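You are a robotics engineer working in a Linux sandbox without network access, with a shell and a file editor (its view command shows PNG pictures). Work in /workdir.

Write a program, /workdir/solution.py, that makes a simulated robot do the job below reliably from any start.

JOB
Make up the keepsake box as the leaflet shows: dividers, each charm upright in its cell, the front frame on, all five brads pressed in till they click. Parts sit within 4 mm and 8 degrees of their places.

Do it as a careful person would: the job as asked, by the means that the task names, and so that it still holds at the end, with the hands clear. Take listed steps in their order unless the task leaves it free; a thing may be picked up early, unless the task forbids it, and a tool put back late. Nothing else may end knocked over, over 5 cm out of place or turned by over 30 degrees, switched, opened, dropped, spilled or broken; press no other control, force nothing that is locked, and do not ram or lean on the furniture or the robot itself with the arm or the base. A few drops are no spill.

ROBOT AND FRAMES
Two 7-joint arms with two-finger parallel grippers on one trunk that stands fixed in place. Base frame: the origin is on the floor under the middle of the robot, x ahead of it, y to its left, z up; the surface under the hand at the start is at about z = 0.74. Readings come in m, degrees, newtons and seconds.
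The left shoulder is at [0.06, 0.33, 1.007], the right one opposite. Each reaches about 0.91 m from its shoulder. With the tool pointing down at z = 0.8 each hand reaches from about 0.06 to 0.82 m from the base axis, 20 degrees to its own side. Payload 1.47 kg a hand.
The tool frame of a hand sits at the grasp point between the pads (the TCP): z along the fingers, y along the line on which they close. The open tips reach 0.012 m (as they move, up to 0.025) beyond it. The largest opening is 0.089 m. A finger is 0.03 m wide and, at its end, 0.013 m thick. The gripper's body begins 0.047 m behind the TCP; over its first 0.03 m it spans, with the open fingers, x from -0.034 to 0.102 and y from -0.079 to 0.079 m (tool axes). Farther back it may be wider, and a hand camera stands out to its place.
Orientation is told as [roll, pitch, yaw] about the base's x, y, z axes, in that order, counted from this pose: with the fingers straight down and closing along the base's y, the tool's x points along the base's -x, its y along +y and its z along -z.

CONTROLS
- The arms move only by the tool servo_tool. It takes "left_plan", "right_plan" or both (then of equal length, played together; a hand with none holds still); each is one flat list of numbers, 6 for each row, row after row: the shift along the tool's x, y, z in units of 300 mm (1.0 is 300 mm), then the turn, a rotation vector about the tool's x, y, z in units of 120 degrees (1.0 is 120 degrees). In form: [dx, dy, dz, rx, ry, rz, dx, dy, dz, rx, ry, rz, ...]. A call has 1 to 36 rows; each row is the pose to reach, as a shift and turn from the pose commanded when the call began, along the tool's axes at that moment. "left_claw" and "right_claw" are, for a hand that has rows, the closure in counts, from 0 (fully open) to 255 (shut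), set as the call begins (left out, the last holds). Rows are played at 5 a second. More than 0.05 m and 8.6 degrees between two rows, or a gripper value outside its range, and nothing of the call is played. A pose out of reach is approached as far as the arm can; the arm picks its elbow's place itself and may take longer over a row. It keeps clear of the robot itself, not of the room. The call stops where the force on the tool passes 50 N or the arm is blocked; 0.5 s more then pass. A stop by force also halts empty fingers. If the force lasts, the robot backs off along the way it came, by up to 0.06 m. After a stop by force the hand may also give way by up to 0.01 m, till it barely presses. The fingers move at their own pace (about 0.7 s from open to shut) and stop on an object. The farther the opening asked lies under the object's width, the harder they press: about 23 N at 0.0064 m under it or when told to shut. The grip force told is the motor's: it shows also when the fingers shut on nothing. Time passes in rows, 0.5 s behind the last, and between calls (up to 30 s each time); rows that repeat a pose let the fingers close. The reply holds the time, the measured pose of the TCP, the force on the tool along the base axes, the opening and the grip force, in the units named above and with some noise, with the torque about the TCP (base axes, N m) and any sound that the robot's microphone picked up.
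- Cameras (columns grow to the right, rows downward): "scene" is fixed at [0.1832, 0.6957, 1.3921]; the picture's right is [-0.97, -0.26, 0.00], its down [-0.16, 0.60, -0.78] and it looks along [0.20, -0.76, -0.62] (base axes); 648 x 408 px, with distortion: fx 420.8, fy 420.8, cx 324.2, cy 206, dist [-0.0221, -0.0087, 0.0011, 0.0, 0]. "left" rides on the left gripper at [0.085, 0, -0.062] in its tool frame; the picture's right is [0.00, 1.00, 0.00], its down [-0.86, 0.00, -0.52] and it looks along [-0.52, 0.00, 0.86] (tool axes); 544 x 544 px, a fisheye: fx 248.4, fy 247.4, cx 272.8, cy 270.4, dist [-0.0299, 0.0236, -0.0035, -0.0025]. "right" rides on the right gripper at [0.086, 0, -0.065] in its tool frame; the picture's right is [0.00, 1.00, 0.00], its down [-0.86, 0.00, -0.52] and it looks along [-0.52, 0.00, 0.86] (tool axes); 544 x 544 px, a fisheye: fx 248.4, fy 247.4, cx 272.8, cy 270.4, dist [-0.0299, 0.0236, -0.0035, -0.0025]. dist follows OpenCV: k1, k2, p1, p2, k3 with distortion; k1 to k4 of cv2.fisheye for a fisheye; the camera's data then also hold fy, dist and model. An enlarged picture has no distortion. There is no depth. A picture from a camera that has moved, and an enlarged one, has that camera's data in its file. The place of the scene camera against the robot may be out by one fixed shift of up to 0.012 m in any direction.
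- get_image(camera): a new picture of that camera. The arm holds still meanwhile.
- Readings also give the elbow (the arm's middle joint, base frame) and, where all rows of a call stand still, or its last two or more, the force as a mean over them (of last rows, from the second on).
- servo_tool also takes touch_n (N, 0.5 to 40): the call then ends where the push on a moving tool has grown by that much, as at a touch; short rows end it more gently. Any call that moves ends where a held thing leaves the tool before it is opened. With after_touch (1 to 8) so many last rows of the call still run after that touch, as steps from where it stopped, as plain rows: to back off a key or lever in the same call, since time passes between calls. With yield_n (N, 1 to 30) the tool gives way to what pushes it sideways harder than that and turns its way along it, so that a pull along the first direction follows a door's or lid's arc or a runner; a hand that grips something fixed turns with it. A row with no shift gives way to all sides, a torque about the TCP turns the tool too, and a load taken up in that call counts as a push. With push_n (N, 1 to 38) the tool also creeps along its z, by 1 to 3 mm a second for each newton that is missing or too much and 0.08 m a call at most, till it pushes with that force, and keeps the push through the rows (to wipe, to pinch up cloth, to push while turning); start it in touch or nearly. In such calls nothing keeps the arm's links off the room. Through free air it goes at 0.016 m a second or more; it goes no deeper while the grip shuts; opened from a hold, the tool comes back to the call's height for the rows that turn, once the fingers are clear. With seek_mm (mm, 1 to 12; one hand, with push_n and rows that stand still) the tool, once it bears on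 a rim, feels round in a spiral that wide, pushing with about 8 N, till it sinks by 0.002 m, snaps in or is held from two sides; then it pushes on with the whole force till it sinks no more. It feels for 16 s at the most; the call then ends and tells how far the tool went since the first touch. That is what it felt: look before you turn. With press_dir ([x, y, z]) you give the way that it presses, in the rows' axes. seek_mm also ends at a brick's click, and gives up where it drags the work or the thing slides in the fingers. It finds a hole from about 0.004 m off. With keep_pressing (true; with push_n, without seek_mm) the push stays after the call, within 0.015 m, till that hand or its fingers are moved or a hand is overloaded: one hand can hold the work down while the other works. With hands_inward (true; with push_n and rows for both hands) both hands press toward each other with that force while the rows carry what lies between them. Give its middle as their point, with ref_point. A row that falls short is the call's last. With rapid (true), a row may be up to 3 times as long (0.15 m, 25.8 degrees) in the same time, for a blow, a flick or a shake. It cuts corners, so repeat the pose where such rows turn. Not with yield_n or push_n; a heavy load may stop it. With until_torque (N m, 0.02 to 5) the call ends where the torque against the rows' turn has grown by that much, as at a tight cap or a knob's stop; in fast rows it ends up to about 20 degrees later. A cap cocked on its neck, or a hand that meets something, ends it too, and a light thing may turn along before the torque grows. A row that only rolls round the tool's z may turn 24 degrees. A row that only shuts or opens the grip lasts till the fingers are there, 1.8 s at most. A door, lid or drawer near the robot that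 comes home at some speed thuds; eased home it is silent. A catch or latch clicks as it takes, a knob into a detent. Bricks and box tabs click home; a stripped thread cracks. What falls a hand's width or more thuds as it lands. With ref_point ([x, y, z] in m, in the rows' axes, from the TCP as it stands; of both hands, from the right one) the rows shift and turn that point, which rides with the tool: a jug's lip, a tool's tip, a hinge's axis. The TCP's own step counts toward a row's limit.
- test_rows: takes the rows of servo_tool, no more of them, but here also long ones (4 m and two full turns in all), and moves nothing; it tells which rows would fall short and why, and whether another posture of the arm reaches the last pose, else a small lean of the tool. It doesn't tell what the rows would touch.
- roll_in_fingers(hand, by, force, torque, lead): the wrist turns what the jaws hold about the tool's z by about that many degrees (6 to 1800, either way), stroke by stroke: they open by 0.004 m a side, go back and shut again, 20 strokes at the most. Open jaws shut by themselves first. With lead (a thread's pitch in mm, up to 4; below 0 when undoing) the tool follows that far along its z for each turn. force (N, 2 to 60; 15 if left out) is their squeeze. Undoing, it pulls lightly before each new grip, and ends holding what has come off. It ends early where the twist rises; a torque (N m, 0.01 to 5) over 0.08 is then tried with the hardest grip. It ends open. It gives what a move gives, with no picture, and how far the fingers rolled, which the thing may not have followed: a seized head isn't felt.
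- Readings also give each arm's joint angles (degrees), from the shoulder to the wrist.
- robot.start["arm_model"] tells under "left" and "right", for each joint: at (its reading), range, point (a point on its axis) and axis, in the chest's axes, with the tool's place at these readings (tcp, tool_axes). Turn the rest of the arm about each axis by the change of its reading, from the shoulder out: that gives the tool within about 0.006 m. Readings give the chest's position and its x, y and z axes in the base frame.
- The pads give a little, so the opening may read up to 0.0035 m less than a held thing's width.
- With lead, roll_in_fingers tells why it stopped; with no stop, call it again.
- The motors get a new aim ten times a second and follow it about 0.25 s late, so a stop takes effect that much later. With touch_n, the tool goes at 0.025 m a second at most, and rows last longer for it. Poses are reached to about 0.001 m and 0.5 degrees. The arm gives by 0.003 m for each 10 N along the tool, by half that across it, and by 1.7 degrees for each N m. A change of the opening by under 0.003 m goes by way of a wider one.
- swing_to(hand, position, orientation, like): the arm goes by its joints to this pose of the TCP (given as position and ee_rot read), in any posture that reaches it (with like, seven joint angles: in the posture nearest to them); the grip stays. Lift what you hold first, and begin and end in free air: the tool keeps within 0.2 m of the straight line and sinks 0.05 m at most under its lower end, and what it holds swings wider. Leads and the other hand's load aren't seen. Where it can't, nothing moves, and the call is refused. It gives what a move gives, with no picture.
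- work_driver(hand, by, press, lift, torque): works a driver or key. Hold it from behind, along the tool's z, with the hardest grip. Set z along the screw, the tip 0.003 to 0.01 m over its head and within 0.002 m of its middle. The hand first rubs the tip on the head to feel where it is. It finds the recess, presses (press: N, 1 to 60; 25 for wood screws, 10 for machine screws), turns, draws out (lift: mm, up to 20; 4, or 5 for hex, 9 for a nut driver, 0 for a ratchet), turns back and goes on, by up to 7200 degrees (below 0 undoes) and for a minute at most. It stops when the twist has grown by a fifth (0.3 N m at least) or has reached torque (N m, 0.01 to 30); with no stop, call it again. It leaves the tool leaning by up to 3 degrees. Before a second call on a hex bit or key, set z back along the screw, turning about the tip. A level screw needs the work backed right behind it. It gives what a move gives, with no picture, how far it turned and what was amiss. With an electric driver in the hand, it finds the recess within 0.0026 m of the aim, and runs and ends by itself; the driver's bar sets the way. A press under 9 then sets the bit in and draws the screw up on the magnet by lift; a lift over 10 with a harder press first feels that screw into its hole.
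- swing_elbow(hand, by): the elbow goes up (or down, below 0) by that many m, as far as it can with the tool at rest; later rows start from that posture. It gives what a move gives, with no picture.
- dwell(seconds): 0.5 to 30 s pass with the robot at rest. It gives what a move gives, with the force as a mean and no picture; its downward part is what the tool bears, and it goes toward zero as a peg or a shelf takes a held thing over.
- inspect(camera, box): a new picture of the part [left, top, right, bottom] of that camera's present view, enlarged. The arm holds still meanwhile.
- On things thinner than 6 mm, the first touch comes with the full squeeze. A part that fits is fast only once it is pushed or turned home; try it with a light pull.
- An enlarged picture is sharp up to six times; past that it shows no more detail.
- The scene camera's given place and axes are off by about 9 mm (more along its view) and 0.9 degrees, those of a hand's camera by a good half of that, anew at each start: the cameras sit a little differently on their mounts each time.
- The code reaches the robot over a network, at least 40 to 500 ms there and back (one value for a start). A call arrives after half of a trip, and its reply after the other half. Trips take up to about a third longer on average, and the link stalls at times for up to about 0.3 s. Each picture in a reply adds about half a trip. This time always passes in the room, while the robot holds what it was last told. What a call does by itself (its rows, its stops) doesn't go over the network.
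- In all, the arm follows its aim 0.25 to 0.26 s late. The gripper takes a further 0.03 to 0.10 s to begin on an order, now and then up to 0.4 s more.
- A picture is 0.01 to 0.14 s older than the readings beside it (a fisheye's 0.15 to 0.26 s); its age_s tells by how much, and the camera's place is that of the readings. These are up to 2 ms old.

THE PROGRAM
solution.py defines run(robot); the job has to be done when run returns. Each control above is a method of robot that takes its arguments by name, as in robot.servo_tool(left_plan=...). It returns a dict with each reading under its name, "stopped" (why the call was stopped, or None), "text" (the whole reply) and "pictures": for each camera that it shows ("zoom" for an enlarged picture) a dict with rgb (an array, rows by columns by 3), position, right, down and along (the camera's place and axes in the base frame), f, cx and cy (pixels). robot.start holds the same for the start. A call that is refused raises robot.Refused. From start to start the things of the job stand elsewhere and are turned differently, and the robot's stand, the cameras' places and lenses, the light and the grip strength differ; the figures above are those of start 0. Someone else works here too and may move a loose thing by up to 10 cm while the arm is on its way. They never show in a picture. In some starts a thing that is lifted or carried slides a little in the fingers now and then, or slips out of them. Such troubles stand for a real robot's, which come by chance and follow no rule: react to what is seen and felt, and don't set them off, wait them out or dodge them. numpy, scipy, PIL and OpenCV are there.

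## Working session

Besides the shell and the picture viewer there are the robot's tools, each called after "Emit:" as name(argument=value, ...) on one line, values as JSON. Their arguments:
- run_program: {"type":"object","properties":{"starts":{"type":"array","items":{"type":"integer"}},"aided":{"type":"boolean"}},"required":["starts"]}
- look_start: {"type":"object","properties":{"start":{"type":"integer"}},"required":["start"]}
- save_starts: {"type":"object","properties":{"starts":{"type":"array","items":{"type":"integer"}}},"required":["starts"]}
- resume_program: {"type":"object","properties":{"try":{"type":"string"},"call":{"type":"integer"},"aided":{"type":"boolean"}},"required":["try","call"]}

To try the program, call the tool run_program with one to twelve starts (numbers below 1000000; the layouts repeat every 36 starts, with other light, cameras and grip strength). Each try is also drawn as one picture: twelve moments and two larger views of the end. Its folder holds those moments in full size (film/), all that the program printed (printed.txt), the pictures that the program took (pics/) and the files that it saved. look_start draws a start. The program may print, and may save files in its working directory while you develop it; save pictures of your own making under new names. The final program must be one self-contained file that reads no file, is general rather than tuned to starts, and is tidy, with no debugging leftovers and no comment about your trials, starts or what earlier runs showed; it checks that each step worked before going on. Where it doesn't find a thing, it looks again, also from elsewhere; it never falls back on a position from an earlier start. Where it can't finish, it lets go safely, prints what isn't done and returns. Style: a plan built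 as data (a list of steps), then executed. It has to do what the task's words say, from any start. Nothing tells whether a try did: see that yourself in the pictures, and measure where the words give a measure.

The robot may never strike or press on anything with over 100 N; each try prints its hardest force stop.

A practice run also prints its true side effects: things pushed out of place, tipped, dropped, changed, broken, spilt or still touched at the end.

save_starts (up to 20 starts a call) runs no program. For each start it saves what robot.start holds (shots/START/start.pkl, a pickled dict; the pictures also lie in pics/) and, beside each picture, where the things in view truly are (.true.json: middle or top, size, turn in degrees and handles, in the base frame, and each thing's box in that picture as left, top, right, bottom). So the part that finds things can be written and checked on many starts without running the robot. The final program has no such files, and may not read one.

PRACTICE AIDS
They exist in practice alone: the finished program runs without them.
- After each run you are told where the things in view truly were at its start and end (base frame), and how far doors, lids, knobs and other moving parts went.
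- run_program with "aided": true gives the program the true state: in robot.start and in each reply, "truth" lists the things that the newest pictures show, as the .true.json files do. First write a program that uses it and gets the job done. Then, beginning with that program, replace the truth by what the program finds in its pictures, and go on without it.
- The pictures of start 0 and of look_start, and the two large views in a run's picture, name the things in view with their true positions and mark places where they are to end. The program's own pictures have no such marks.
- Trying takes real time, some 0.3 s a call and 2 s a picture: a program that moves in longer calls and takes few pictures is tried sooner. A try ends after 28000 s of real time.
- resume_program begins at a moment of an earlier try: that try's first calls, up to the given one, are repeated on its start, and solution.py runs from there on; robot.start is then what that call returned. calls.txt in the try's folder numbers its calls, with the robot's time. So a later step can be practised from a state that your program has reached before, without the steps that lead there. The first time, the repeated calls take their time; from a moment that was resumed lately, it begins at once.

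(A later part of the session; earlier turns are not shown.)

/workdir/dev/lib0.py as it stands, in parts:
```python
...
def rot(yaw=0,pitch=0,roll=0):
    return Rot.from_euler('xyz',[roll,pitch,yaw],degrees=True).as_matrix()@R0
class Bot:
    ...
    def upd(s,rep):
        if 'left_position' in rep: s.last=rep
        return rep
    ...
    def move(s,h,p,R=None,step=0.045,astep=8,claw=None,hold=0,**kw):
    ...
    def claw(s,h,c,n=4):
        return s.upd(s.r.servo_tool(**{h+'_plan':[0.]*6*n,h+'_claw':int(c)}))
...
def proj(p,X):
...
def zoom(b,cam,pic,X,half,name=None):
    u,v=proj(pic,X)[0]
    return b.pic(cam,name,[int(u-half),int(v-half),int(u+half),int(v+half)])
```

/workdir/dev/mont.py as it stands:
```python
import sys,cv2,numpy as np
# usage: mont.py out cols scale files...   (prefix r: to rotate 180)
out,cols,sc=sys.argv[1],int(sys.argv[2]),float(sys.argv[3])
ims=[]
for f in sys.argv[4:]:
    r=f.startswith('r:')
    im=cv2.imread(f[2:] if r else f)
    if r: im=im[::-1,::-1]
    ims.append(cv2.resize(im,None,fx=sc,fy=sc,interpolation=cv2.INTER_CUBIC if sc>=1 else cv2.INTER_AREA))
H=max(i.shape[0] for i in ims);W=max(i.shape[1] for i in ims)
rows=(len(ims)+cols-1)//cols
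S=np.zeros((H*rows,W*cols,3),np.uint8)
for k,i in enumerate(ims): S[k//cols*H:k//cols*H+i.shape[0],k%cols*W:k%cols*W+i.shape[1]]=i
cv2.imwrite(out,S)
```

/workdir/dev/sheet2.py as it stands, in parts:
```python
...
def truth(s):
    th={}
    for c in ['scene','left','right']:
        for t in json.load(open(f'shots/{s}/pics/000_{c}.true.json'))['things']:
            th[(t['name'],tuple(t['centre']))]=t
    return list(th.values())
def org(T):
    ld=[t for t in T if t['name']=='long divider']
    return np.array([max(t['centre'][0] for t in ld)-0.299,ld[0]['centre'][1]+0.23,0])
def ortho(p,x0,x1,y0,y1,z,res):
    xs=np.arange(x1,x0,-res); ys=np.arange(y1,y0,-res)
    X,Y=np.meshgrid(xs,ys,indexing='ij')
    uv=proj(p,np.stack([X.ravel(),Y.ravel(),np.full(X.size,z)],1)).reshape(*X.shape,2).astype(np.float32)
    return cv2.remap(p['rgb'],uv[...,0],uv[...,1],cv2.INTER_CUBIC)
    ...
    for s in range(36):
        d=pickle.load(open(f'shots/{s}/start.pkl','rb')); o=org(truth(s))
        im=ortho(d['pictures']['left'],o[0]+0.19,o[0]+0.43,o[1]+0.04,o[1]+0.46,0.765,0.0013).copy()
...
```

View /workdir/view/a.png

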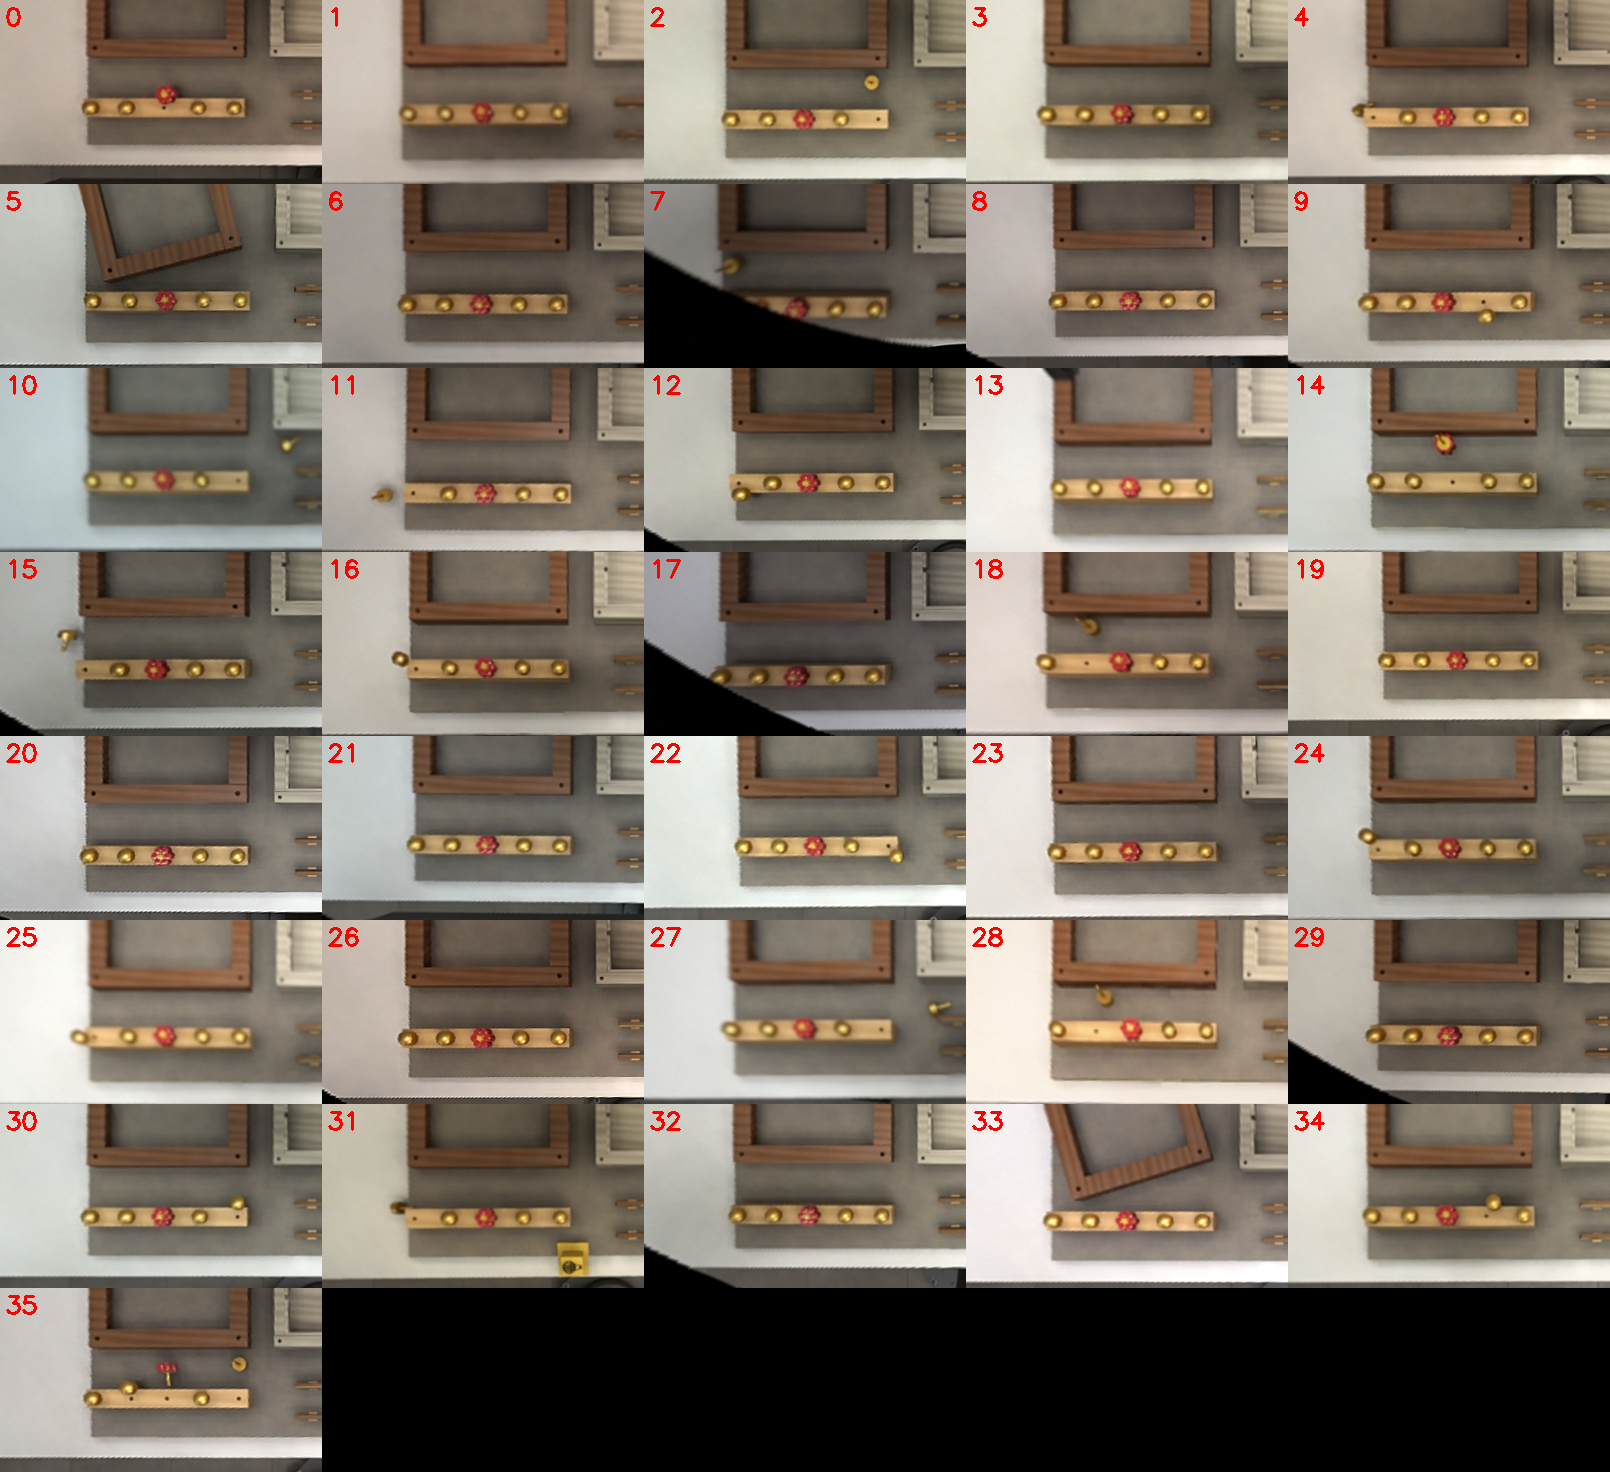

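```bash
cd /workdir; cat > dev/ex3.py <<'E'
def look(b,h,X,dist,yaw,tilt,name,half=None):
    # optical axis through X
    R=rot(yaw,tilt)
    cam=np.array([0.085,0,-0.062]); al=np.array([-0.518,0,0.855])
    p=np.array(X)-R@(cam+al*dist)
    rep=b.move(h,p,R,hold=2)
    print(name,np.round(p,4),rep[h+'_position'],rep[h+'_ee_rot'],rep['stopped'])
    pic=b.pic(h,name)
    if half: zoom(b,h,pic,X,half,name+'z')
    return pic
def run(robot):
    b=Bot(robot)
    t=time.time()
    B=[0.443,0.0,0.77]
    b.move('right',[0.35,-0.45,1.05])
    for i,(d,y,t_) in enumerate([(0.26,0,10),(0.26,0,-10),(0.27,45,15),(0.27,90,0),(0.30,135,15),(0.30,90,28),(0.26,-30,5)]):
        look(b,'left',B,d,y,t_,f'cl{i}',115)
    print(robot.test_rows(left_plan=[-1.5,0,0,0,0,0, -1.5,0,0.5,0,0,0,0,0,0,0,0,1.4]))
    # precision
    for k in range(3):
        rep=b.move('left',[0.33,0.25,0.9],rot(0,0),hold=1); print(rep['left_position'],rep['left_ee_rot'])
    look(b,'left',[0.443,0.248,0.765],0.26,0,10,'fr0',120)
    look(b,'left',[0.443,0.248,0.765],0.26,90,10,'fr1',120)
    look(b,'left',[0.281,0.246,0.77],0.22,90,10,'br0',110)
    look(b,'left',[0.281,0.246,0.77],0.22,0,0,'br1',110)
    look(b,'left',[0.281,0.246,0.77],0.20,0,-25,'br2',50)
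    look(b,'left',[0.281,0.34,0.77],0.20,0,-25,'br3',50)
    # finger tip depth per opening
    b.move('left',[0.443,0.248,0.80],rot(0,0))
    for c in [0,60,120,160,200,230,255]:
        b.claw('left',c,5)
        b.pic('left',f'fing{c}')
        rep=b.move('left',[0.443,0.248,0.755],step=0.002,touch_n=2)
        print(c,rep['left_width'],rep['left_position'],rep['left_ft_force'],rep['stopped'])
        rep=b.upd(robot.dwell(seconds=0.6)); print('   ',rep['left_position'],rep['left_mean force'])
        b.move('left',[0.443,0.248,0.785],rot(0,0))
    print(rep['text'])
    b.move('left',[0.40,0.35,0.95],rot(0,0),claw=0)
    for i,(d,y,t_) in enumerate([(0.26,0,10),(0.26,0,-10),(0.27,-45,15),(0.27,-90,0),(0.30,-135,15),(0.30,-90,28)]):
        look(b,'right',B,d,y,t_,f'cr{i}',115)
    for i,X in enumerate([[0.365,-0.155,0.77],[0.505,-0.142,0.77]]):
        look(b,'right',X,0.19,-90,10,f'ch{i}a',45)
        look(b,'right',X,0.19,0,0,f'ch{i}b',45)
    look(b,'right',[0.28,-0.23,0.76],0.2,0,-20,'ld',115)
    look(b,'right',[0.28,0.005,0.76],0.2,0,-20,'sd',115)
E
cat dev/lib0.py dev/ex3.py > solution.py
```

```text
(no output)
```

Emit:
run_program(starts=[0])

```text
start 0: the program crashed; ended at 110 s after 117 calls; force stops 0; side effects: none; picture: runs/006_start0/film.png
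truly, at the start (base frame, m): long divider middle [0.299, -0.23, 0.756], turned -90.0 degrees; long divider middle [0.257, -0.23, 0.756], turned -90.0 degrees; short divider middle [0.299, 0.005, 0.756], turned -90.0 degrees; short divider middle [0.257, 0.005, 0.756], turned -90.0 degrees; blue snowflake mount middle [0.657, -0.338, 0.753], turned -46.0 degrees; yellow balloon mount middle [0.365, -0.155, 0.762], turned -90.0 degrees; green bird mount middle [0.496, -0.438, 0.753], turned 26.0 degrees; pink cat mount middle [0.279, -0.363, 0.76], turned 101.0 degrees; red heart mount middle [0.583, -0.25, 0.758], turned 154.0 degrees; cream birdcage mount middle [0.447, -0.326, 0.762], turned -92.0 degrees; teal key mount middle [0.385, -0.431, 0.753], turned 43.0 degrees; purple flower mount middle [0.505, -0.142, 0.762], turned 170.0 degrees; orange camera mount middle [0.359, -0.234, 0.762], turned 76.0 degrees; front frame middle [0.443, 0.248, 0.757], turned -90.0 degrees; brass brad middle [0.281, 0.34, 0.766], turned -90.0 degrees; brass brad middle [0.281, 0.293, 0.766], turned -90.0 degrees
truly, at the end (base frame, m): long divider middle [0.299, -0.23, 0.756], turned -90.0 degrees; long divider middle [0.257, -0.23, 0.756], turned -90.0 degrees; short divider middle [0.299, 0.005, 0.756], turned -90.0 degrees; short divider middle [0.257, 0.005, 0.756], turned -90.0 degrees; blue snowflake mount middle [0.657, -0.338, 0.753], turned -46.0 degrees; yellow balloon mount middle [0.365, -0.155, 0.762], turned -90.0 degrees; green bird mount middle [0.496, -0.438, 0.753], turned 26.0 degrees; pink cat mount middle [0.279, -0.363, 0.76], turned 101.0 degrees; red heart mount middle [0.583, -0.25, 0.758], turned 154.0 degrees; cream birdcage mount middle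 [0.447, -0.326, 0.762], turned -92.0 degrees; teal key mount middle [0.385, -0.431, 0.753], turned 43.0 degrees; purple flower mount middle [0.505, -0.142, 0.762], turned 170.0 degrees; orange camera mount middle [0.359, -0.234, 0.762], turned 76.0 degrees; front frame middle [0.443, 0.248, 0.757], turned -90.0 degrees; brass brad middle [0.281, 0.34, 0.766], turned -90.0 degrees; brass brad middle [0.281, 0.293, 0.766], turned -90.0 degrees
, -0.4505, 1.0496]
right_ee_rot: [0.0, 0.0, 0.0]
right_ft_force: [0.1, 0.4, 0.5]
right_mean force: [0.46, 0.08, -0.21]
right_wrist_torque: [-0.02, 0.0, -0.02]
right_width: 0.0889
right_gripper_force: 0.0
right_joint angles: [-58.6, -37.3, 26.5, 132.3, 15.8, 82.3, 140.8]
right_elbow: [0.0041, -0.1975, 1.2677]
chest position: [-0.0, 0.0, 1.0068]
chest axes: [[1.0, 0.0, 0.0], [0.0, 1.0, 0.0], [0.0, 0.0, 1.0]]
cr0 [0.4219 0.     0.9365] [0.4228, 0.0027, 0.9353] [-0.1, 10.1, -0.1] None
cr1 [0.3662 0.     0.9192] [0.3827, 0.0006, 0.9259] [0.2, -4.0, 0.1] None
cr2 [0.4364 0.0066 0.9473] [0.3851, -0.0001, 0.926] [0.1, -3.3, -1.3] None
cr3 [0.443  0.0549 0.9388] [0.3847, 0.0002, 0.9264] [0.2, -3.2, -1.2] None
cr4 [0.4555 0.0125 0.9761] [0.3847, 0.0002, 0.9263] [0.2, -3.2, -1.2] None
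cr5 [ 0.443  -0.0292  0.9748] [0.3847, 0.0002, 0.9263] [0.2, -3.2, -1.2] None
ch0a [ 0.365  -0.1592  0.8713] [0.3847, 0.0002, 0.9263] [0.2, -3.2, -1.2] None
ch0b [ 0.3516 -0.155   0.8704] [0.3535, -0.1553, 0.872] [0.1, 0.1, -0.3] None
ch1a [ 0.505  -0.1462  0.8713] [0.3967, -0.1535, 0.8707] [1.4, 2.8, -26.1] None
ch1b [ 0.4916 -0.142   0.8704] [0.4926, -0.1426, 0.8716] [0.2, 0.0, 0.1] None
ld [ 0.2252 -0.23    0.8561] [0.3389, -0.193, 0.8616] [0.3, -11.7, -0.2] None
sd [0.2252 0.005  0.8561] [0.3328, -0.1833, 0.8616] [0.2, -11.7, -0.1] None
Traceback (most recent call last):
  File "solution.py", line 97, in run
    look(b,'right',[0.28,0.005,0.76],0.2,0,-20,'sd',115)
    ~~~~^^^^^^^^^^^^^^^^^^^^^^^^^^^^^^^^^^^^^^^^^^^^^^^^
  File "solution.py", line 61, in look
    if half: zoom(b,h,pic,X,half,name+'z')
             ~~~~^^^^^^^^^^^^^^^^^^^^^^^^^
  File "solution.py", line 52, in zoom
    return b.pic(cam,name,[int(u-half),int(v-half),int(u+half),int(v+half)])
           ~~~~~^^^^^^^^^^^^^^^^^^^^^^^^^^^^^^^^^^^^^^^^^^^^^^^^^^^^^^^^^^^^
  File "solution.py", line 31, in pic
    rep=s.r.get_image(camera=cam) if box is None else s.r.inspect(camera=cam,box=box)
                                                      ~~~~~~~~~~~^^^^^^^^^^^^^^^^^^^^
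Refused: 609 is not a number from 0 to 544
```

```bash
cd /workdir; cat $(ls -d runs/* | tail -1)/printed.txt | cut -c1-600
```

```text
cl0 [0.4219 0.     0.9365] [0.4218, 0.0001, 0.9359] [-0.2, 10.1, -0.1] None
cl1 [0.3662 0.     0.9192] [0.3663, -0.0002, 0.9196] [0.4, -10.0, 0.0] None
cl2 [ 0.4364 -0.0066  0.9473] [0.4363, -0.0058, 0.9484] [-0.2, 15.2, 44.8] None
cl3 [ 0.443  -0.0549  0.9388] [0.4424, -0.0554, 0.9378] [-0.2, 0.0, 90.0] None
cl4 [ 0.4555 -0.0125  0.9761] [0.4567, -0.0124, 0.9752] [0.2, 14.8, 135.2] None
cl5 [0.443  0.0292 0.9748] [0.443, 0.0288, 0.9756] [-0.2, 28.1, 89.9] None
cl6 [0.4122 0.0178 0.934 ] [0.4115, 0.0176, 0.9334] [0.1, 5.1, -29.9] None
{'stopped': None, 'text': 'left hand would fall short: row 1, 2, 3 (row 1: joint 7 at its end (1 is at the shoulder); short by 0.235 m and 0.0 degrees; another posture of the arm reaches the last pose)', 'left hand would fall short': 'row 1, 2, 3 (row 1: joint 7 at its end (1 is at the shoulder); short by 0.235 m and 0.0 degrees; another posture of the arm reaches the last pose)', 'pictures': {}}
[0.3316, 0.2513, 0.8994] [-0.1, 0.0, -0.3]
[0.3296, 0.2498, 0.9] [-0.1, 0.0, 0.2]
[0.3295, 0.2496, 0.9011] [-0.1, 0.0, 0.2]
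fr0 [0.4219 0.248  0.9315] [0.4209, 0.2459, 0.9314] [0.4, 10.1, -0.3] None
fr1 [0.443  0.2269 0.9315] [0.4433, 0.2282, 0.9317] [-0.4, 10.2, 90.0] None
br0 [0.281  0.2394 0.8992] [0.2808, 0.239, 0.8992] [0.3, 9.9, 90.2] None
br1 [0.252  0.246  0.8961] [0.2531, 0.2462, 0.8974] [0.1, 0.1, 0.0] None
br2 [0.2181 0.246  0.8609] [0.2363, 0.2467, 0.8799] [0.0, -11.8, 0.2] None
br3 [0.2181 0.34   0.8609] [0.2364, 0.2467, 0.8801] [0.0, -11.8, 0.2] None
0 0.0888 [0.4435, 0.249, 0.7612] [0.9, 0.0, 0.6] stopped in row 21 (left hand): the force on the tool changed by as much as was asked; the commanded pose now lies on the row's line, as far along as the tool got
    [0.4435, 0.249, 0.7612] [-0.01, -0.16, -0.04]
60 0.0682 [0.4429, 0.2477, 0.7684] [-0.3, -0.5, 0.0] stopped in row 11 (left hand): the force on the tool changed by as much as was asked; the commanded pose now lies on the row's line, as far along as the tool got
    [0.4429, 0.2477, 0.7684] [0.14, -0.02, 0.41]
120 0.0469 [0.4429, 0.2479, 0.7724] [-0.6, -0.4, 1.5] stopped in row 8 (left hand): the force on the tool changed by as much as was asked; the commanded pose now lies on the row's line, as far along as the tool got
    [0.4429, 0.2479, 0.7725] [0.11, 0.14, 0.53]
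160 0.0328 [0.4433, 0.2474, 0.7737] [0.1, 0.1, 0.3] stopped in row 8 (left hand): the force on the tool changed by as much as was asked; the commanded pose now lies on the row's line, as far along as the tool got
    [0.4433, 0.2474, 0.7737] [-0.3, -0.13, -0.07]
200 0.0187 [0.4429, 0.2473, 0.7743] [-0.8, -0.7, -0.6] stopped in row 7 (left hand): the force on the tool changed by as much as was asked; the commanded pose now lies on the row's line, as far along as the tool got
    [0.4427, 0.2472, 0.7743] [0.13, -0.03, -0.04]
230 0.0077 [0.4436, 0.2485, 0.7741] [-1.0, 0.1, -0.3] stopped in row 8 (left hand): the force on the tool changed by as much as was asked; the commanded pose now lies on the row's line, as far along as the tool got
    [0.4432, 0.2491, 0.7742] [-0.11, -0.05, 0.18]
255 0.0 [0.4426, 0.2479, 0.7734] [0.3, -0.3, -0.2] stopped in row 8 (left hand): the force on the tool changed by as much as was asked; the commanded pose now lies on the row's line, as far along as the tool got
    [0.4426, 0.2479, 0.7734] [-0.13, -0.18, 0.25]
time: 87.0
left_position: [0.4426, 0.2479, 0.7734]
left_ee_rot: [0.1, -0.3, 0.0]
left_ft_force: [0.4, -0.6, -0.2]
left_mean force: [-0.13, -0.18, 0.25]
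left_wrist_torque: [0.01, -0.02, -0.03]
left_width: 0.0
left_gripper_force: 18.8
left_joint angles: [37.5, 8.4, -24.3, 145.5, 7.2, 26.8, -173.1]
left_elbow: [0.1448, 0.2928, 1.2895]
right_position: [0.3503, -0.4505, 1.0496]
right_ee_rot: [0.0, 0.0, 0.0]
right_ft_force: [0.1, 0.4, 0.5]
right_mean force: [0.46, 0.08, -0.21]
right_wrist_torque: [-0.02, 0.0, -0.02]
right_width: 0.0889
right_gripper_force: 0.0
right_joint angles: [-58.6, -37.3, 26.5, 132.3, 15.8, 82.3, 140.8]
right_elbow: [0.0041, -0.1975, 1.2677]
chest position: [-0.0, 0.0, 1.0068]
chest axes: [[1.0, 0.0, 0.0], [0.0, 1.0, 0.0], [0.0, 0.0, 1.0]]
cr0 [0.4219 0.     0.9365] [0.4228, 0.0027, 0.9353] [-0.1, 10.1, -0.1] None
cr1 [0.3662 0.     0.9192] [0.3827, 0.0006, 0.9259] [0.2, -4.0, 0.1] None
cr2 [0.4364 0.0066 0.9473] [0.3851, -0.0001, 0.926] [0.1, -3.3, -1.3] None
cr3 [0.443  0.0549 0.9388] [0.3847, 0.0002, 0.9264] [0.2, -3.2, -1.2] None
cr4 [0.4555 0.0125 0.9761] [0.3847, 0.0002, 0.9263] [0.2, -3.2, -1.2] None
cr5 [ 0.443  -0.0292  0.9748] [0.3847, 0.0002, 0.9263] [0.2, -3.2, -1.2] None
ch0a [ 0.365  -0.1592  0.8713] [0.3847, 0.0002, 0.9263] [0.2, -3.2, -1.2] None
ch0b [ 0.3516 -0.155   0.8704] [0.3535, -0.1553, 0.872] [0.1, 0.1, -0.3] None
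ch1a [ 0.505  -0.1462  0.8713] [0.3967, -0.1535, 0.8707] [1.4, 2.8, -26.1] None
ch1b [ 0.4916 -0.142   0.8704] [0.4926, -0.1426, 0.8716] [0.2, 0.0, 0.1] None
ld [ 0.2252 -0.23    0.8561] [0.3389, -0.193, 0.8616] [0.3, -11.7, -0.2] None
sd [0.2252 0.005  0.8561] [0.3328, -0.1833, 0.8616] [0.2, -11.7, -0.1] None
Traceback (most recent call last):
  File "solution.py", line 97, in run
    look(b,'right',[0.28,0.005,0.76],0.2,0,-20,'sd',115)
    ~~~~^^^^^^^^^^^^^^^^^^^^^^^^^^^^^^^^^^^^^^^^^^^^^^^^
  File "solution.py", line 61, in look
    if half: zoom(b,h,pic,X,half,name+'z')
             ~~~~^^^^^^^^^^^^^^^^^^^^^^^^^
  File "solution.py", line 52, in zoom
    return b.pic(cam,name,[int(u-half),int(v-half),int(u+half),int(v+half)])
           ~~~~~^^^^^^^^^^^^^^^^^^^^^^^^^^^^^^^^^^^^^^^^^^^^^^^^^^^^^^^^^^^^
  File "solution.py", line 31, in pic
    rep=s.r.get_image(camera=cam) if box is None else s.r.inspect(camera=cam,box=box)
                                                      ~~~~~~~~~~~^^^^^^^^^^^^^^^^^^^^
Refused: 609 is not a number from 0 to 544
```

```bash
cd /workdir; cat > dev/cal1.py <<'E'
import pickle,numpy as np,cv2,sys
sys.path.insert(0,'dev')
from lib0 import *
from sheet2 import ortho
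from scipy.optimize import least_squares
D='runs/006_start0/'
def ray(p,uv):
    uv=np.atleast_2d(uv); x=(uv[:,0]-p['cx'])/p['f']; y=(uv[:,1]-p['cy'])/p.get('fy',p['f'])
    if p.get('model')=='fisheye':
        td=np.hypot(x,y); th=td.copy(); k=p['dist']
        for _ in range(8): th=td/(1+k[0]*th**2+k[1]*th**4+k[2]*th**6+k[3]*th**8)
        s=np.sin(th)/np.maximum(td,1e-12); v=np.stack([x*s,y*s,np.cos(th)],1)
    else: v=np.stack([x,y,np.ones_like(x)],1)
    v=v@np.array([p['right'],p['down'],p['along']]); return v/np.linalg.norm(v,axis=1,keepdims=True)
def onplane(p,uv,z):
    d=ray(p,uv); return p['position']+d*((z-p['position'][2])/d[:,2])[:,None]
def hole(p,X,win=0.011,res=0.0002):
    im=ortho(p,X[0]-win,X[0]+win,X[1]-win,X[1]+win,X[2],res).astype(np.float32).mean(2)
    g=cv2.GaussianBlur(im,(0,0),6)-cv2.GaussianBlur(im,(0,0),16)
    i,j=np.unravel_index(np.argmin(g),g.shape)
    I,J=np.indices(im.shape)
    for _ in range(4):
        r=np.hypot(I-i,J-j)*res
        bg=np.median(im[(r>0.0035)&(r<0.0045)]); lo=np.percentile(im[r<0.002],30)
        w=np.clip((bg-im)/(bg-lo+1e-6)-0.3,0,0.4)*(r<0.0038)
        i,j=(w*I).sum()/w.sum(),(w*J).sum()/w.sum()
    P=np.array([X[0]+win-i*res,X[1]+win-j*res,X[2]])
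    return P,(bg-lo)/bg,np.sqrt(w.sum()/0.4/np.pi)*res
def corr(p,c):
    M=np.array([p['right'],p['down'],p['along']]).T
    q=dict(p); q['position']=p['position']+M@c[:3]; M2=M@Rot.from_rotvec(c[3:6]).as_matrix()
    q['right'],q['down'],q['along']=M2.T
    return q
if __name__=='__main__':
  for suf in ['','z']:
    H0=np.array([[0.443+a,b,0.770] for a,b in [(0.083,0.095),(0.083,0),(0.083,-0.095),(-0.083,0.095),(-0.083,-0.095)]])
    P=[pickle.load(open(D+f'cl{i}{suf}.pkl','rb')) for i in range(7)]
    c=np.zeros(6); H=H0.copy()
    for it in range(3):
        obs=[]
        for k,p in enumerate(P):
            q=corr(p,c)
            for j,X in enumerate(H):
                Y,con,r=hole(q,X,0.011 if it==0 else 0.007)
                if con>0.4 and 0.0015<r<0.003: obs.append((k,j,proj(q,Y)[0],r))
        def f(x):
            Q=[corr(p,x[:6]) for p in P]; Hh=x[6:].reshape(-1,3)
            return np.concatenate([(proj(Q[k],Hh[j])[0]-uv) for k,j,uv,r in obs])
        s=least_squares(f,np.r_[c,H.ravel()],loss='soft_l1',f_scale=0.3,x_scale=0.001)
        c=s.x[:6];H=s.x[6:].reshape(-1,3)
        print(len(obs),'rms',np.sqrt(np.mean(s.fun**2)),'med',np.median(abs(s.fun)),'c',np.round(c[:3]*1000,2),np.round(np.degrees(c[3:]),3),'r',np.median([o[3] for o in obs]))
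    print(np.round(H,5))
    for k in range(7): print(k,np.round([s.fun[2*i:2*i+2] for i,o in enumerate(obs) if o[0]==k],2).tolist())
    np.save('dev/c0'+suf+'.npy',c)
  print({k:v for k,v in P[0].items() if k!='rgb'})
E
python3 dev/cal1.py
```

```text
17 rms 0.9949524465348835 med 0.07954197492810522 c [ -3.64  -0.96 -28.3 ] [-0.249 -0.216  0.053] r 0.0021919124
26 rms 0.9273793833250783 med 0.08384194031496861 c [ -4.25  -1.9  -17.01] [-0.302 -0.082  0.107] r 0.0023285148
28 rms 0.08331890499481112 med 0.050911762287285 c [ -5.45  -1.72 -14.3 ] [-0.287  0.156 -0.127] r 0.0022898708
[[ 0.52071  0.09927  0.77065]
 [ 0.52077  0.00558  0.77082]
 [ 0.4604  -0.0469   0.70215]
 [ 0.35744  0.09908  0.77051]
 [ 0.35765 -0.08802  0.77066]]
0 [[0.0, 0.04], [-0.07, 0.08], [0.04, 0.2], [-0.03, 0.06]]
1 [[0.1, 0.04], [0.1, 0.01], [0.01, 0.0], [0.1, 0.02]]
2 [[-0.03, -0.0], [0.03, 0.02], [-0.22, -0.0], [-0.18, -0.13]]
3 [[-0.1, -0.08], [-0.08, -0.06], [0.01, -0.05], [-0.06, 0.02]]
4 [[-0.04, 0.12], [-0.02, 0.05], [0.18, 0.13], [-0.02, 0.12]]
5 [[0.05, -0.05], [0.09, -0.04], [0.05, -0.09], [0.08, -0.02]]
6 [[-0.08, -0.04], [-0.02, -0.04], [0.09, -0.16], [-0.0, -0.1]]
17 rms 7.347567483501655 med 0.18416514233547332 c [ -4.51   0.52 -25.67] [ 0.07  -0.193 -0.832] r 0.0022576088/workdir/dev/cal1.py:26: RuntimeWarning: invalid value encountered in scalar divide
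  i,j=(w*I).sum()/w.sum(),(w*J).sum()/w.sum()
numpy/_core/fromnumeric.py:3860: RuntimeWarning: Mean of empty slice.
  return _methods._mean(a, axis=axis, dtype=dtype,
numpy/_core/_methods.py:144: RuntimeWarning: invalid value encountered in divide
  ret = ret.dtype.type(ret / rcount)
Traceback (most recent call last):
  File "/workdir/dev/cal1.py", line 44, in <module>
    Y,con,r=hole(q,X,0.011 if it==0 else 0.007)
            ~~~~^^^^^^^^^^^^^^^^^^^^^^^^^^^^^^^
  File "/workdir/dev/cal1.py", line 24, in hole
    bg=np.median(im[(r>0.0035)&(r<0.0045)]); lo=np.percentile(im[r<0.002],30)
                                                ~~~~~~~~~~~~~^^^^^^^^^^^^^^^^
IndexError: index -1 is out of bounds for axis 0 with size 0
```

```bash
cd /workdir; sed -i 's/H0=np.array(\[\[0.443+a,b,0.770\] for a,b in \[(0.083,0.095),(0.083,0),(0.083,-0.095),(-0.083,0.095),(-0.083,-0.095)\]\])/H0=np.array([[0.439+a,0.005+b,0.770] for a,b in [(0.0815,0.0935),(0.0815,0),(0.0815,-0.0935),(-0.0815,0.0935),(-0.0815,-0.0935)]])/; s/c=np.zeros(6); H=H0.copy()/c=np.array([-0.005,-0.002,-0.014,0,0,0]); H=H0.copy()/; s/0.011 if it==0 else 0.007/0.007/; s/    for k in range(7): print(k.*//' dev/cal1.py; python3 dev/cal1.py 2>&1 | tail -22
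cat > dev/o1.py <<'E'
import sys; sys.path.insert(0,'dev')
from cal1 import *
c=np.load('dev/c0.npy')
def L(n): return corr(pickle.load(open(D+n+'.pkl','rb')),c)
def grid(im,x1,y1,res,step=0.01,cx=0,cy=0):
    im=im.copy()
    for k in range(-30,31):
        i=int(round((x1-(cx+k*step))/res)); j=int(round((y1-(cy+k*step))/res))
        if 0<=i<im.shape[0]: cv2.line(im,(0,i),(14,i),(255,0,0),1); cv2.putText(im,str(k*int(step*1000)),(15,i+4),0,0.35,(255,0,0),1)
        if 0<=j<im.shape[1]: cv2.line(im,(j,0),(j,14),(255,0,0),1); cv2.putText(im,str(k*int(step*1000)),(j-8,25),0,0.35,(255,0,0),1)
    return im
if __name__=='__main__':
    cx,cy=0.4391,0.0055
    im=ortho(L('cl5z'),cx-0.11,cx+0.11,cy-0.12,cy+0.12,0.771,0.0002)
    cv2.imwrite('view/a.png',grid(im,cx+0.11,cy+0.12,0.0002,0.01,cx,cy)[...,::-1])
E
python3 dev/o1.py
```

```text
35 rms 0.08738582202295003 med 0.06247757034266499 c [ -5.56  -1.72 -14.62] [-0.287  0.179 -0.176] r 0.0022554803
35 rms 0.08717912983888242 med 0.062128328605126626 c [ -5.55  -1.72 -14.61] [-0.288  0.178 -0.175] r 0.0022608147
35 rms 0.08734922207289024 med 0.06173168691273645 c [ -5.55  -1.72 -14.6 ] [-0.288  0.178 -0.173] r 0.002260213
[[ 0.52069  0.09943  0.77066]
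 [ 0.52082  0.00566  0.77084]
 [ 0.52074 -0.08796  0.77083]
 [ 0.35725  0.09911  0.77051]
 [ 0.35763 -0.08819  0.77067]]
35 rms 0.19800181914594311 med 0.1242060010402497 c [ -5.66  -1.97 -14.73] [-0.208  0.09  -0.117] r 0.0023649407
35 rms 0.19830908675750758 med 0.1255481392056481 c [ -5.66  -1.97 -14.73] [-0.208  0.091 -0.117] r 0.002373459
35 rms 0.19823220234164052 med 0.12489426771284684 c [ -5.66  -1.97 -14.73] [-0.208  0.091 -0.117] r 0.0023735552
[[ 0.52078  0.09938  0.77058]
 [ 0.52083  0.00556  0.7706 ]
 [ 0.52079 -0.08815  0.77059]
 [ 0.35717  0.09925  0.77034]
 [ 0.35725 -0.08822  0.77044]]
{'position': array([0.3495, 0.0014, 1.0124]), 'right': array([ 0.0023,  1.    , -0.0028]), 'down': array([ 0.9325, -0.0011,  0.3609]), 'along': array([ 0.3609, -0.0035, -0.9325]), 'f': 492.0, 'cx': 274.1, 'cy': 273.0, 'age_s': 0.215, 'truth': None, 'tcp': array([4.218e-01, 1.000e-04, 9.359e-01]), 'R': array([[-0.98450168,  0.00113317, -0.17537148],
       [ 0.00171828,  0.99999345, -0.00318458],
       [ 0.17536673, -0.00343656, -0.98449718]])}
```

View /workdir/view/a.png

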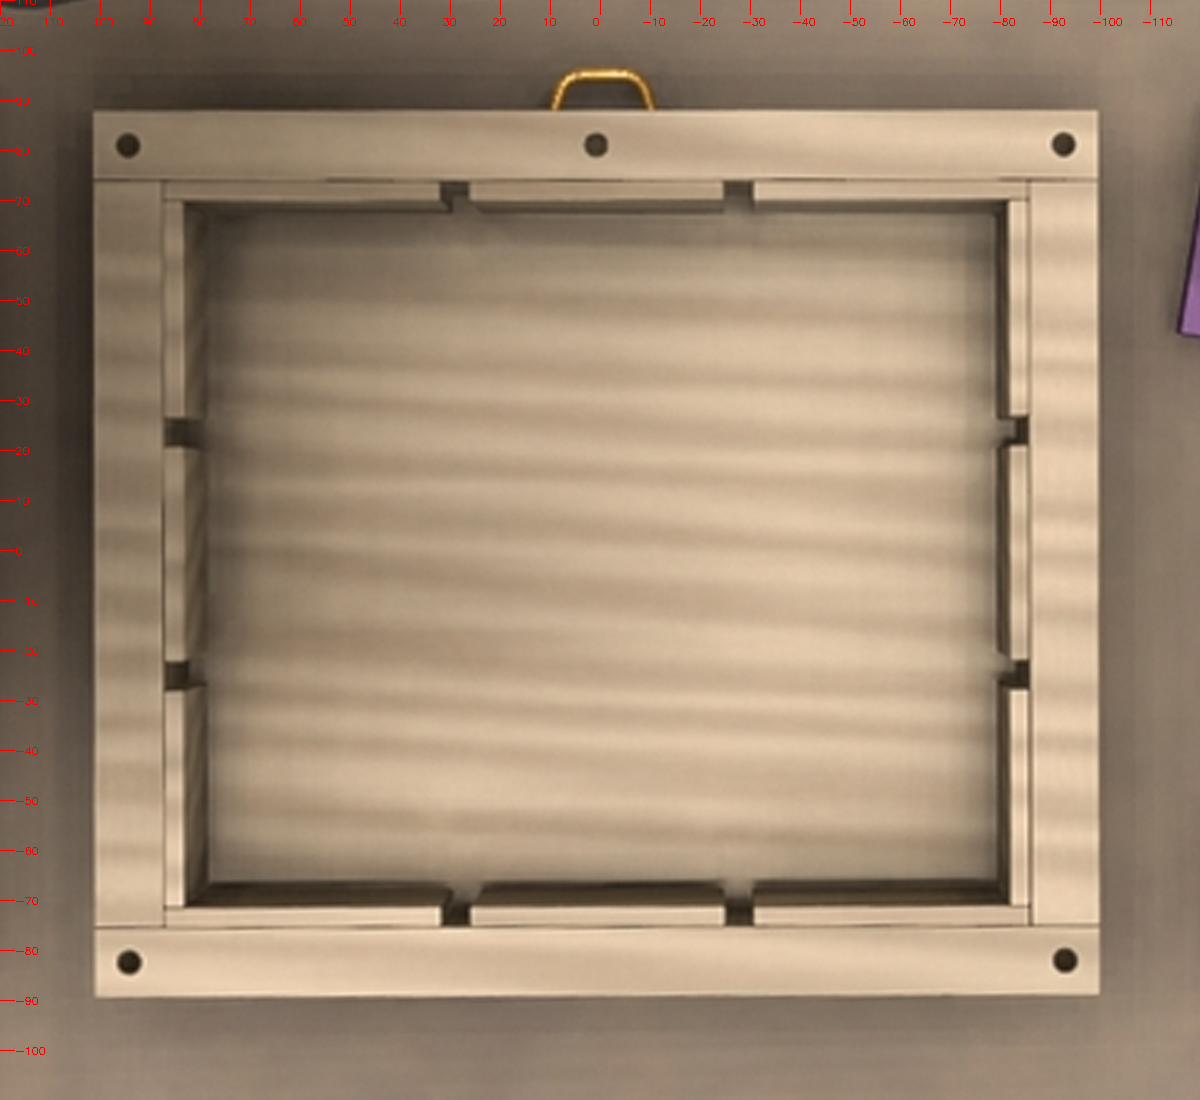

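```bash
cd /workdir; cat > dev/o2.py <<'E'
import sys; sys.path.insert(0,'dev')
from o1 import *
cx,cy=0.443,0.248
im=ortho(L('fr0z'),cx-0.11,cx+0.11,cy-0.12,cy+0.12,0.765,0.0003)
cv2.imwrite('view/t1.png',grid(im,cx+0.11,cy+0.12,0.0003,0.02,cx,cy)[...,::-1])
H=[]
for a,b in [(0.0818,0.0938),(0.0818,0),(0.0818,-0.0938),(-0.0818,0.0938),(-0.0818,-0.0938)]:
    print([np.round(hole(L(n),[cx+a,cy+b,0.765],0.007)[0]-[cx,cy,0],4) for n in ['fr0z','fr1z']],hole(L('fr0z'),[cx+a,cy+b,0.765],0.007)[1:])
for k,n in enumerate(['br0z','br2z','br3z','ch0bz','ch1bz','fing0','fing200']):
    im=pickle.load(open(D+n+'.pkl','rb'))['rgb'][::-1,::-1,::-1]
    cv2.imwrite(f'view/t{k+2}.png',im)
E
python3 dev/o2.py; python3 -c "
import cv2
cv2.imwrite('/workdir/view/t1.png',cv2.resize(cv2.imread('/workdir/view/t1.png'),(594,544),interpolation=cv2.INTER_AREA))"; python3 dev/mont.py view/a.png 3 0.9 view/t{1,2,3,5,6,8}.png
```

```text
[array([0.0838, 0.0956, 0.765 ]), array([0.0827, 0.0957, 0.765 ])] (np.float32(0.83425415), np.float32(0.0029344))
[array([0.0839, 0.0014, 0.765 ]), array([0.0828, 0.0017, 0.765 ])] (np.float32(0.83486235), np.float32(0.0029789417))
[array([ 0.084 , -0.0925,  0.765 ]), array([ 0.0829, -0.0923,  0.765 ])] (np.float32(0.9071429), np.float32(0.002983731))
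[array([-0.0804,  0.095 ,  0.765 ]), array([-0.0813,  0.0954,  0.765 ])] (np.float32(0.796), np.float32(0.003080805))
[array([-0.08  , -0.0927,  0.765 ]), array([-0.0808, -0.0926,  0.765 ])] (np.float32(0.79891306), np.float32(0.0031519237))
```

View /workdir/view/a.png

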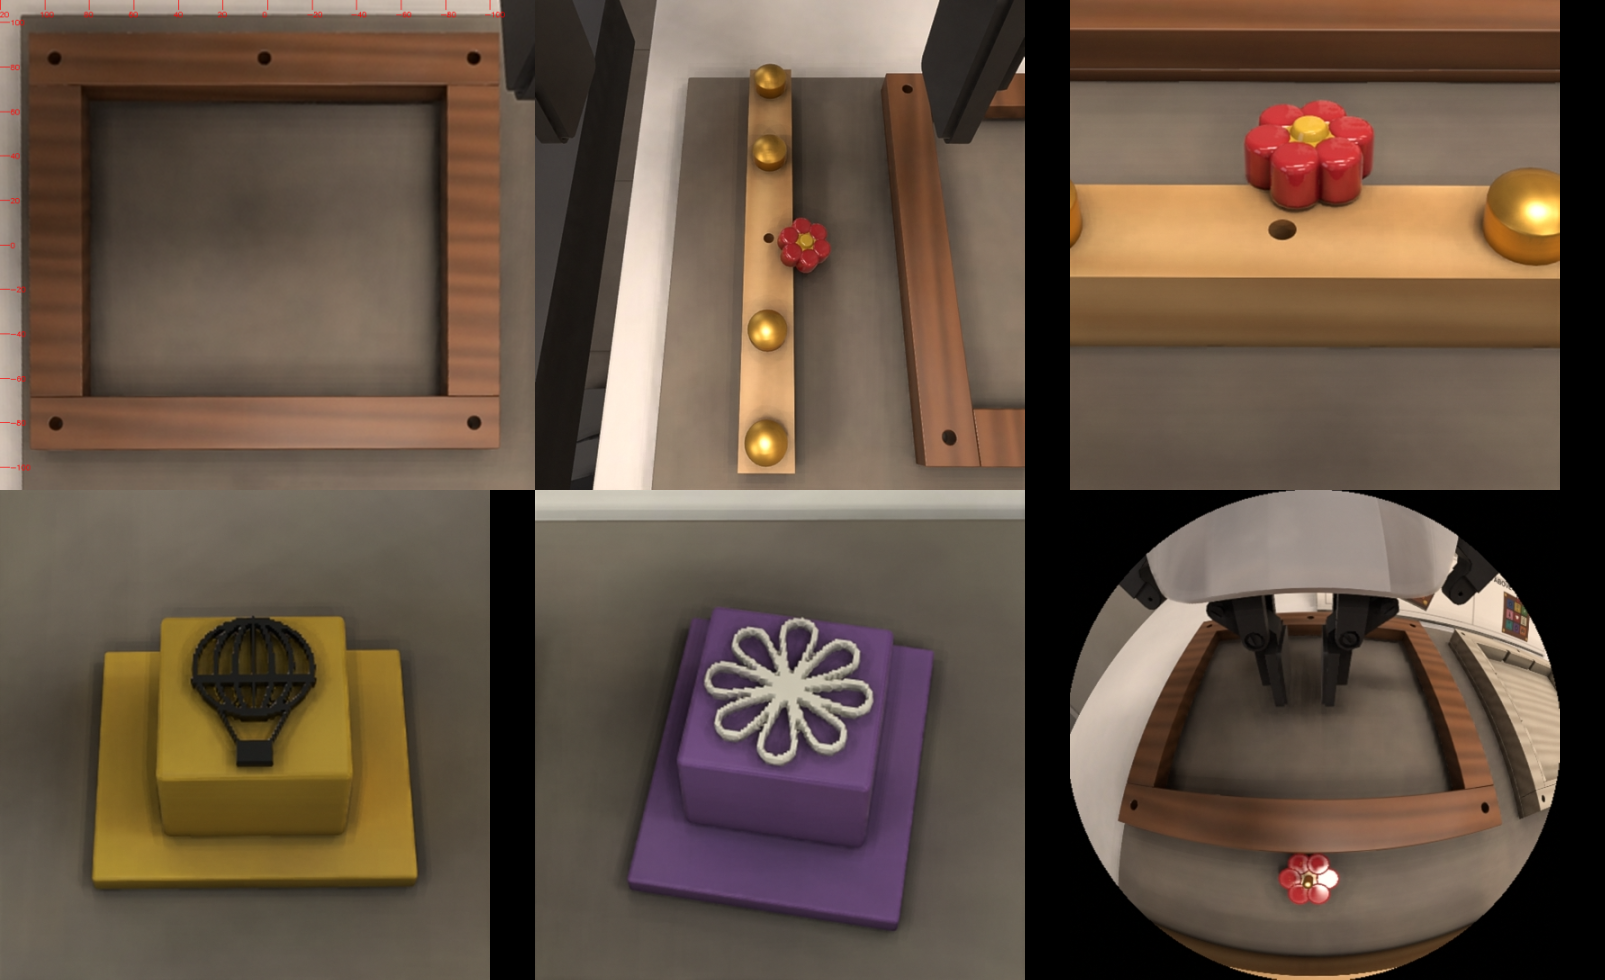

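```bash
cd /workdir; cat > dev/o3.py <<'E'
import sys; sys.path.insert(0,'dev')
from sheet2 import *
ims=[]
for s in [1,4,8,12,14,19,21,26,33]:
    d=pickle.load(open(f'shots/{s}/start.pkl','rb')); o=org(truth(s))
    a=ortho(d['pictures']['left'],o[0]+0.16,o[0]+0.80,o[1]-0.12,o[1]+0.46,0.75,0.002)[:320,:290]
    b=ortho(d['pictures']['right'],o[0]+0.16,o[0]+0.80,o[1]-0.58,o[1]-0.12,0.75,0.002)[:320,:230]
    im=np.hstack([a,b]); cv2.putText(im,str(s),(5,25),0,0.8,(255,0,0),2)
    ims.append(im)
S=np.vstack([np.hstack(ims[i:i+3]) for i in range(0,9,3)])
cv2.imwrite('view/a.png',S[...,::-1])
allc=[]
for s in range(36):
    T=truth(s); o=org(T)
    d=pickle.load(open(f'shots/{s}/start.pkl','rb'))
    allc+=[np.array(t['centre'])-o for t in T if 'mount' in t['name']]
    print(s,d['left_position'],d['left_ee_rot'],d['right_position'],d['right_ee_rot'],d['chest position'],d['pictures']['left']['f'],d['pictures']['left']['rgb'].shape[:2],np.round(d['pictures']['scene']['position'],2)) if s%4==0 else 0
allc=np.array(allc); print(allc.min(0),allc.max(0)); print(np.round(allc[(allc[:,0]>0.56)&(allc[:,1]>-0.27)],3).tolist())
E
python3 dev/o3.py
```

```text
0 [0.3904, 0.0304, 1.0982] [0.0, 0.0, 0.0] [0.4162, -0.3718, 1.0399] [0.0, 0.0, 0.0] [-0.0, 0.0, 1.0068] 248.4 (544, 544) [0.18 0.7  1.39]
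4 [0.4611, 0.0395, 1.0205] [0.0, 0.0, 0.0] [0.4681, -0.4435, 1.0051] [0.0, 0.0, 0.0] [0.0001, -0.0002, 1.0069] 248.4 (544, 544) [ 0.16 -0.26  1.8 ]
8 [0.4609, 0.0406, 1.0204] [0.0, 0.0, 0.0] [0.4114, -0.3403, 1.0663] [0.0, 0.0, 0.0] [0.0001, 0.0, 1.007] 248.4 (544, 544) [0.2  0.63 1.34]
12 [0.5263, 0.0098, 0.9944] [0.0, 0.0, 0.1] [0.3883, -0.3254, 1.0894] [0.0, 0.0, 0.0] [0.0001, -0.0, 1.0069] 248.4 (544, 544) [ 0.3  -0.28  1.78]
16 [0.4543, 0.089, 1.037] [0.0, 0.0, 0.1] [0.4117, -0.2767, 1.0717] [0.0, 0.0, 0.0] [-0.0, 0.0, 1.0069] 248.4 (544, 544) [0.39 0.69 1.4 ]
20 [0.4626, 0.0173, 1.0566] [0.0, 0.0, 0.0] [0.4391, -0.3593, 1.0691] [0.0, 0.0, 0.0] [0.0002, -0.0002, 1.0071] 248.4 (544, 544) [0.11 0.65 1.25]
24 [0.3878, 0.055, 1.0979] [0.0, 0.0, 0.0] [0.3939, -0.2427, 1.0619] [0.0, 0.0, 0.1] [0.0, -0.0001, 1.0069] 248.4 (544, 544) [ 0.29 -0.82  1.44]
28 [0.3654, 0.141, 1.0935] [0.0, 0.0, 0.0] [0.4941, -0.3035, 1.0082] [0.0, 0.0, 0.0] [-0.0001, -0.0002, 1.0071] 248.4 (544, 544) [0.35 0.67 1.46]
32 [0.5093, 0.0306, 1.0714] [0.0, 0.0, 0.0] [0.4686, -0.4374, 0.9909] [0.0, 0.0, 0.1] [0.0, -0.0, 1.007] 248.4 (544, 544) [ 0.19 -0.84  1.21]
[ 0.217 -0.461  0.753] [0.694 0.138 0.762]
[[0.583, -0.25, 0.758], [0.637, -0.248, 0.753], [0.627, -0.246, 0.753], [0.657, -0.254, 0.753], [0.619, -0.242, 0.753], [0.66, -0.262, 0.753], [0.694, -0.23, 0.753], [0.632, -0.268, 0.753], [0.604, -0.251, 0.753], [0.623, -0.255, 0.753], [0.616, -0.254, 0.753], [0.674, -0.262, 0.753], [0.567, -0.262, 0.76]]
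```

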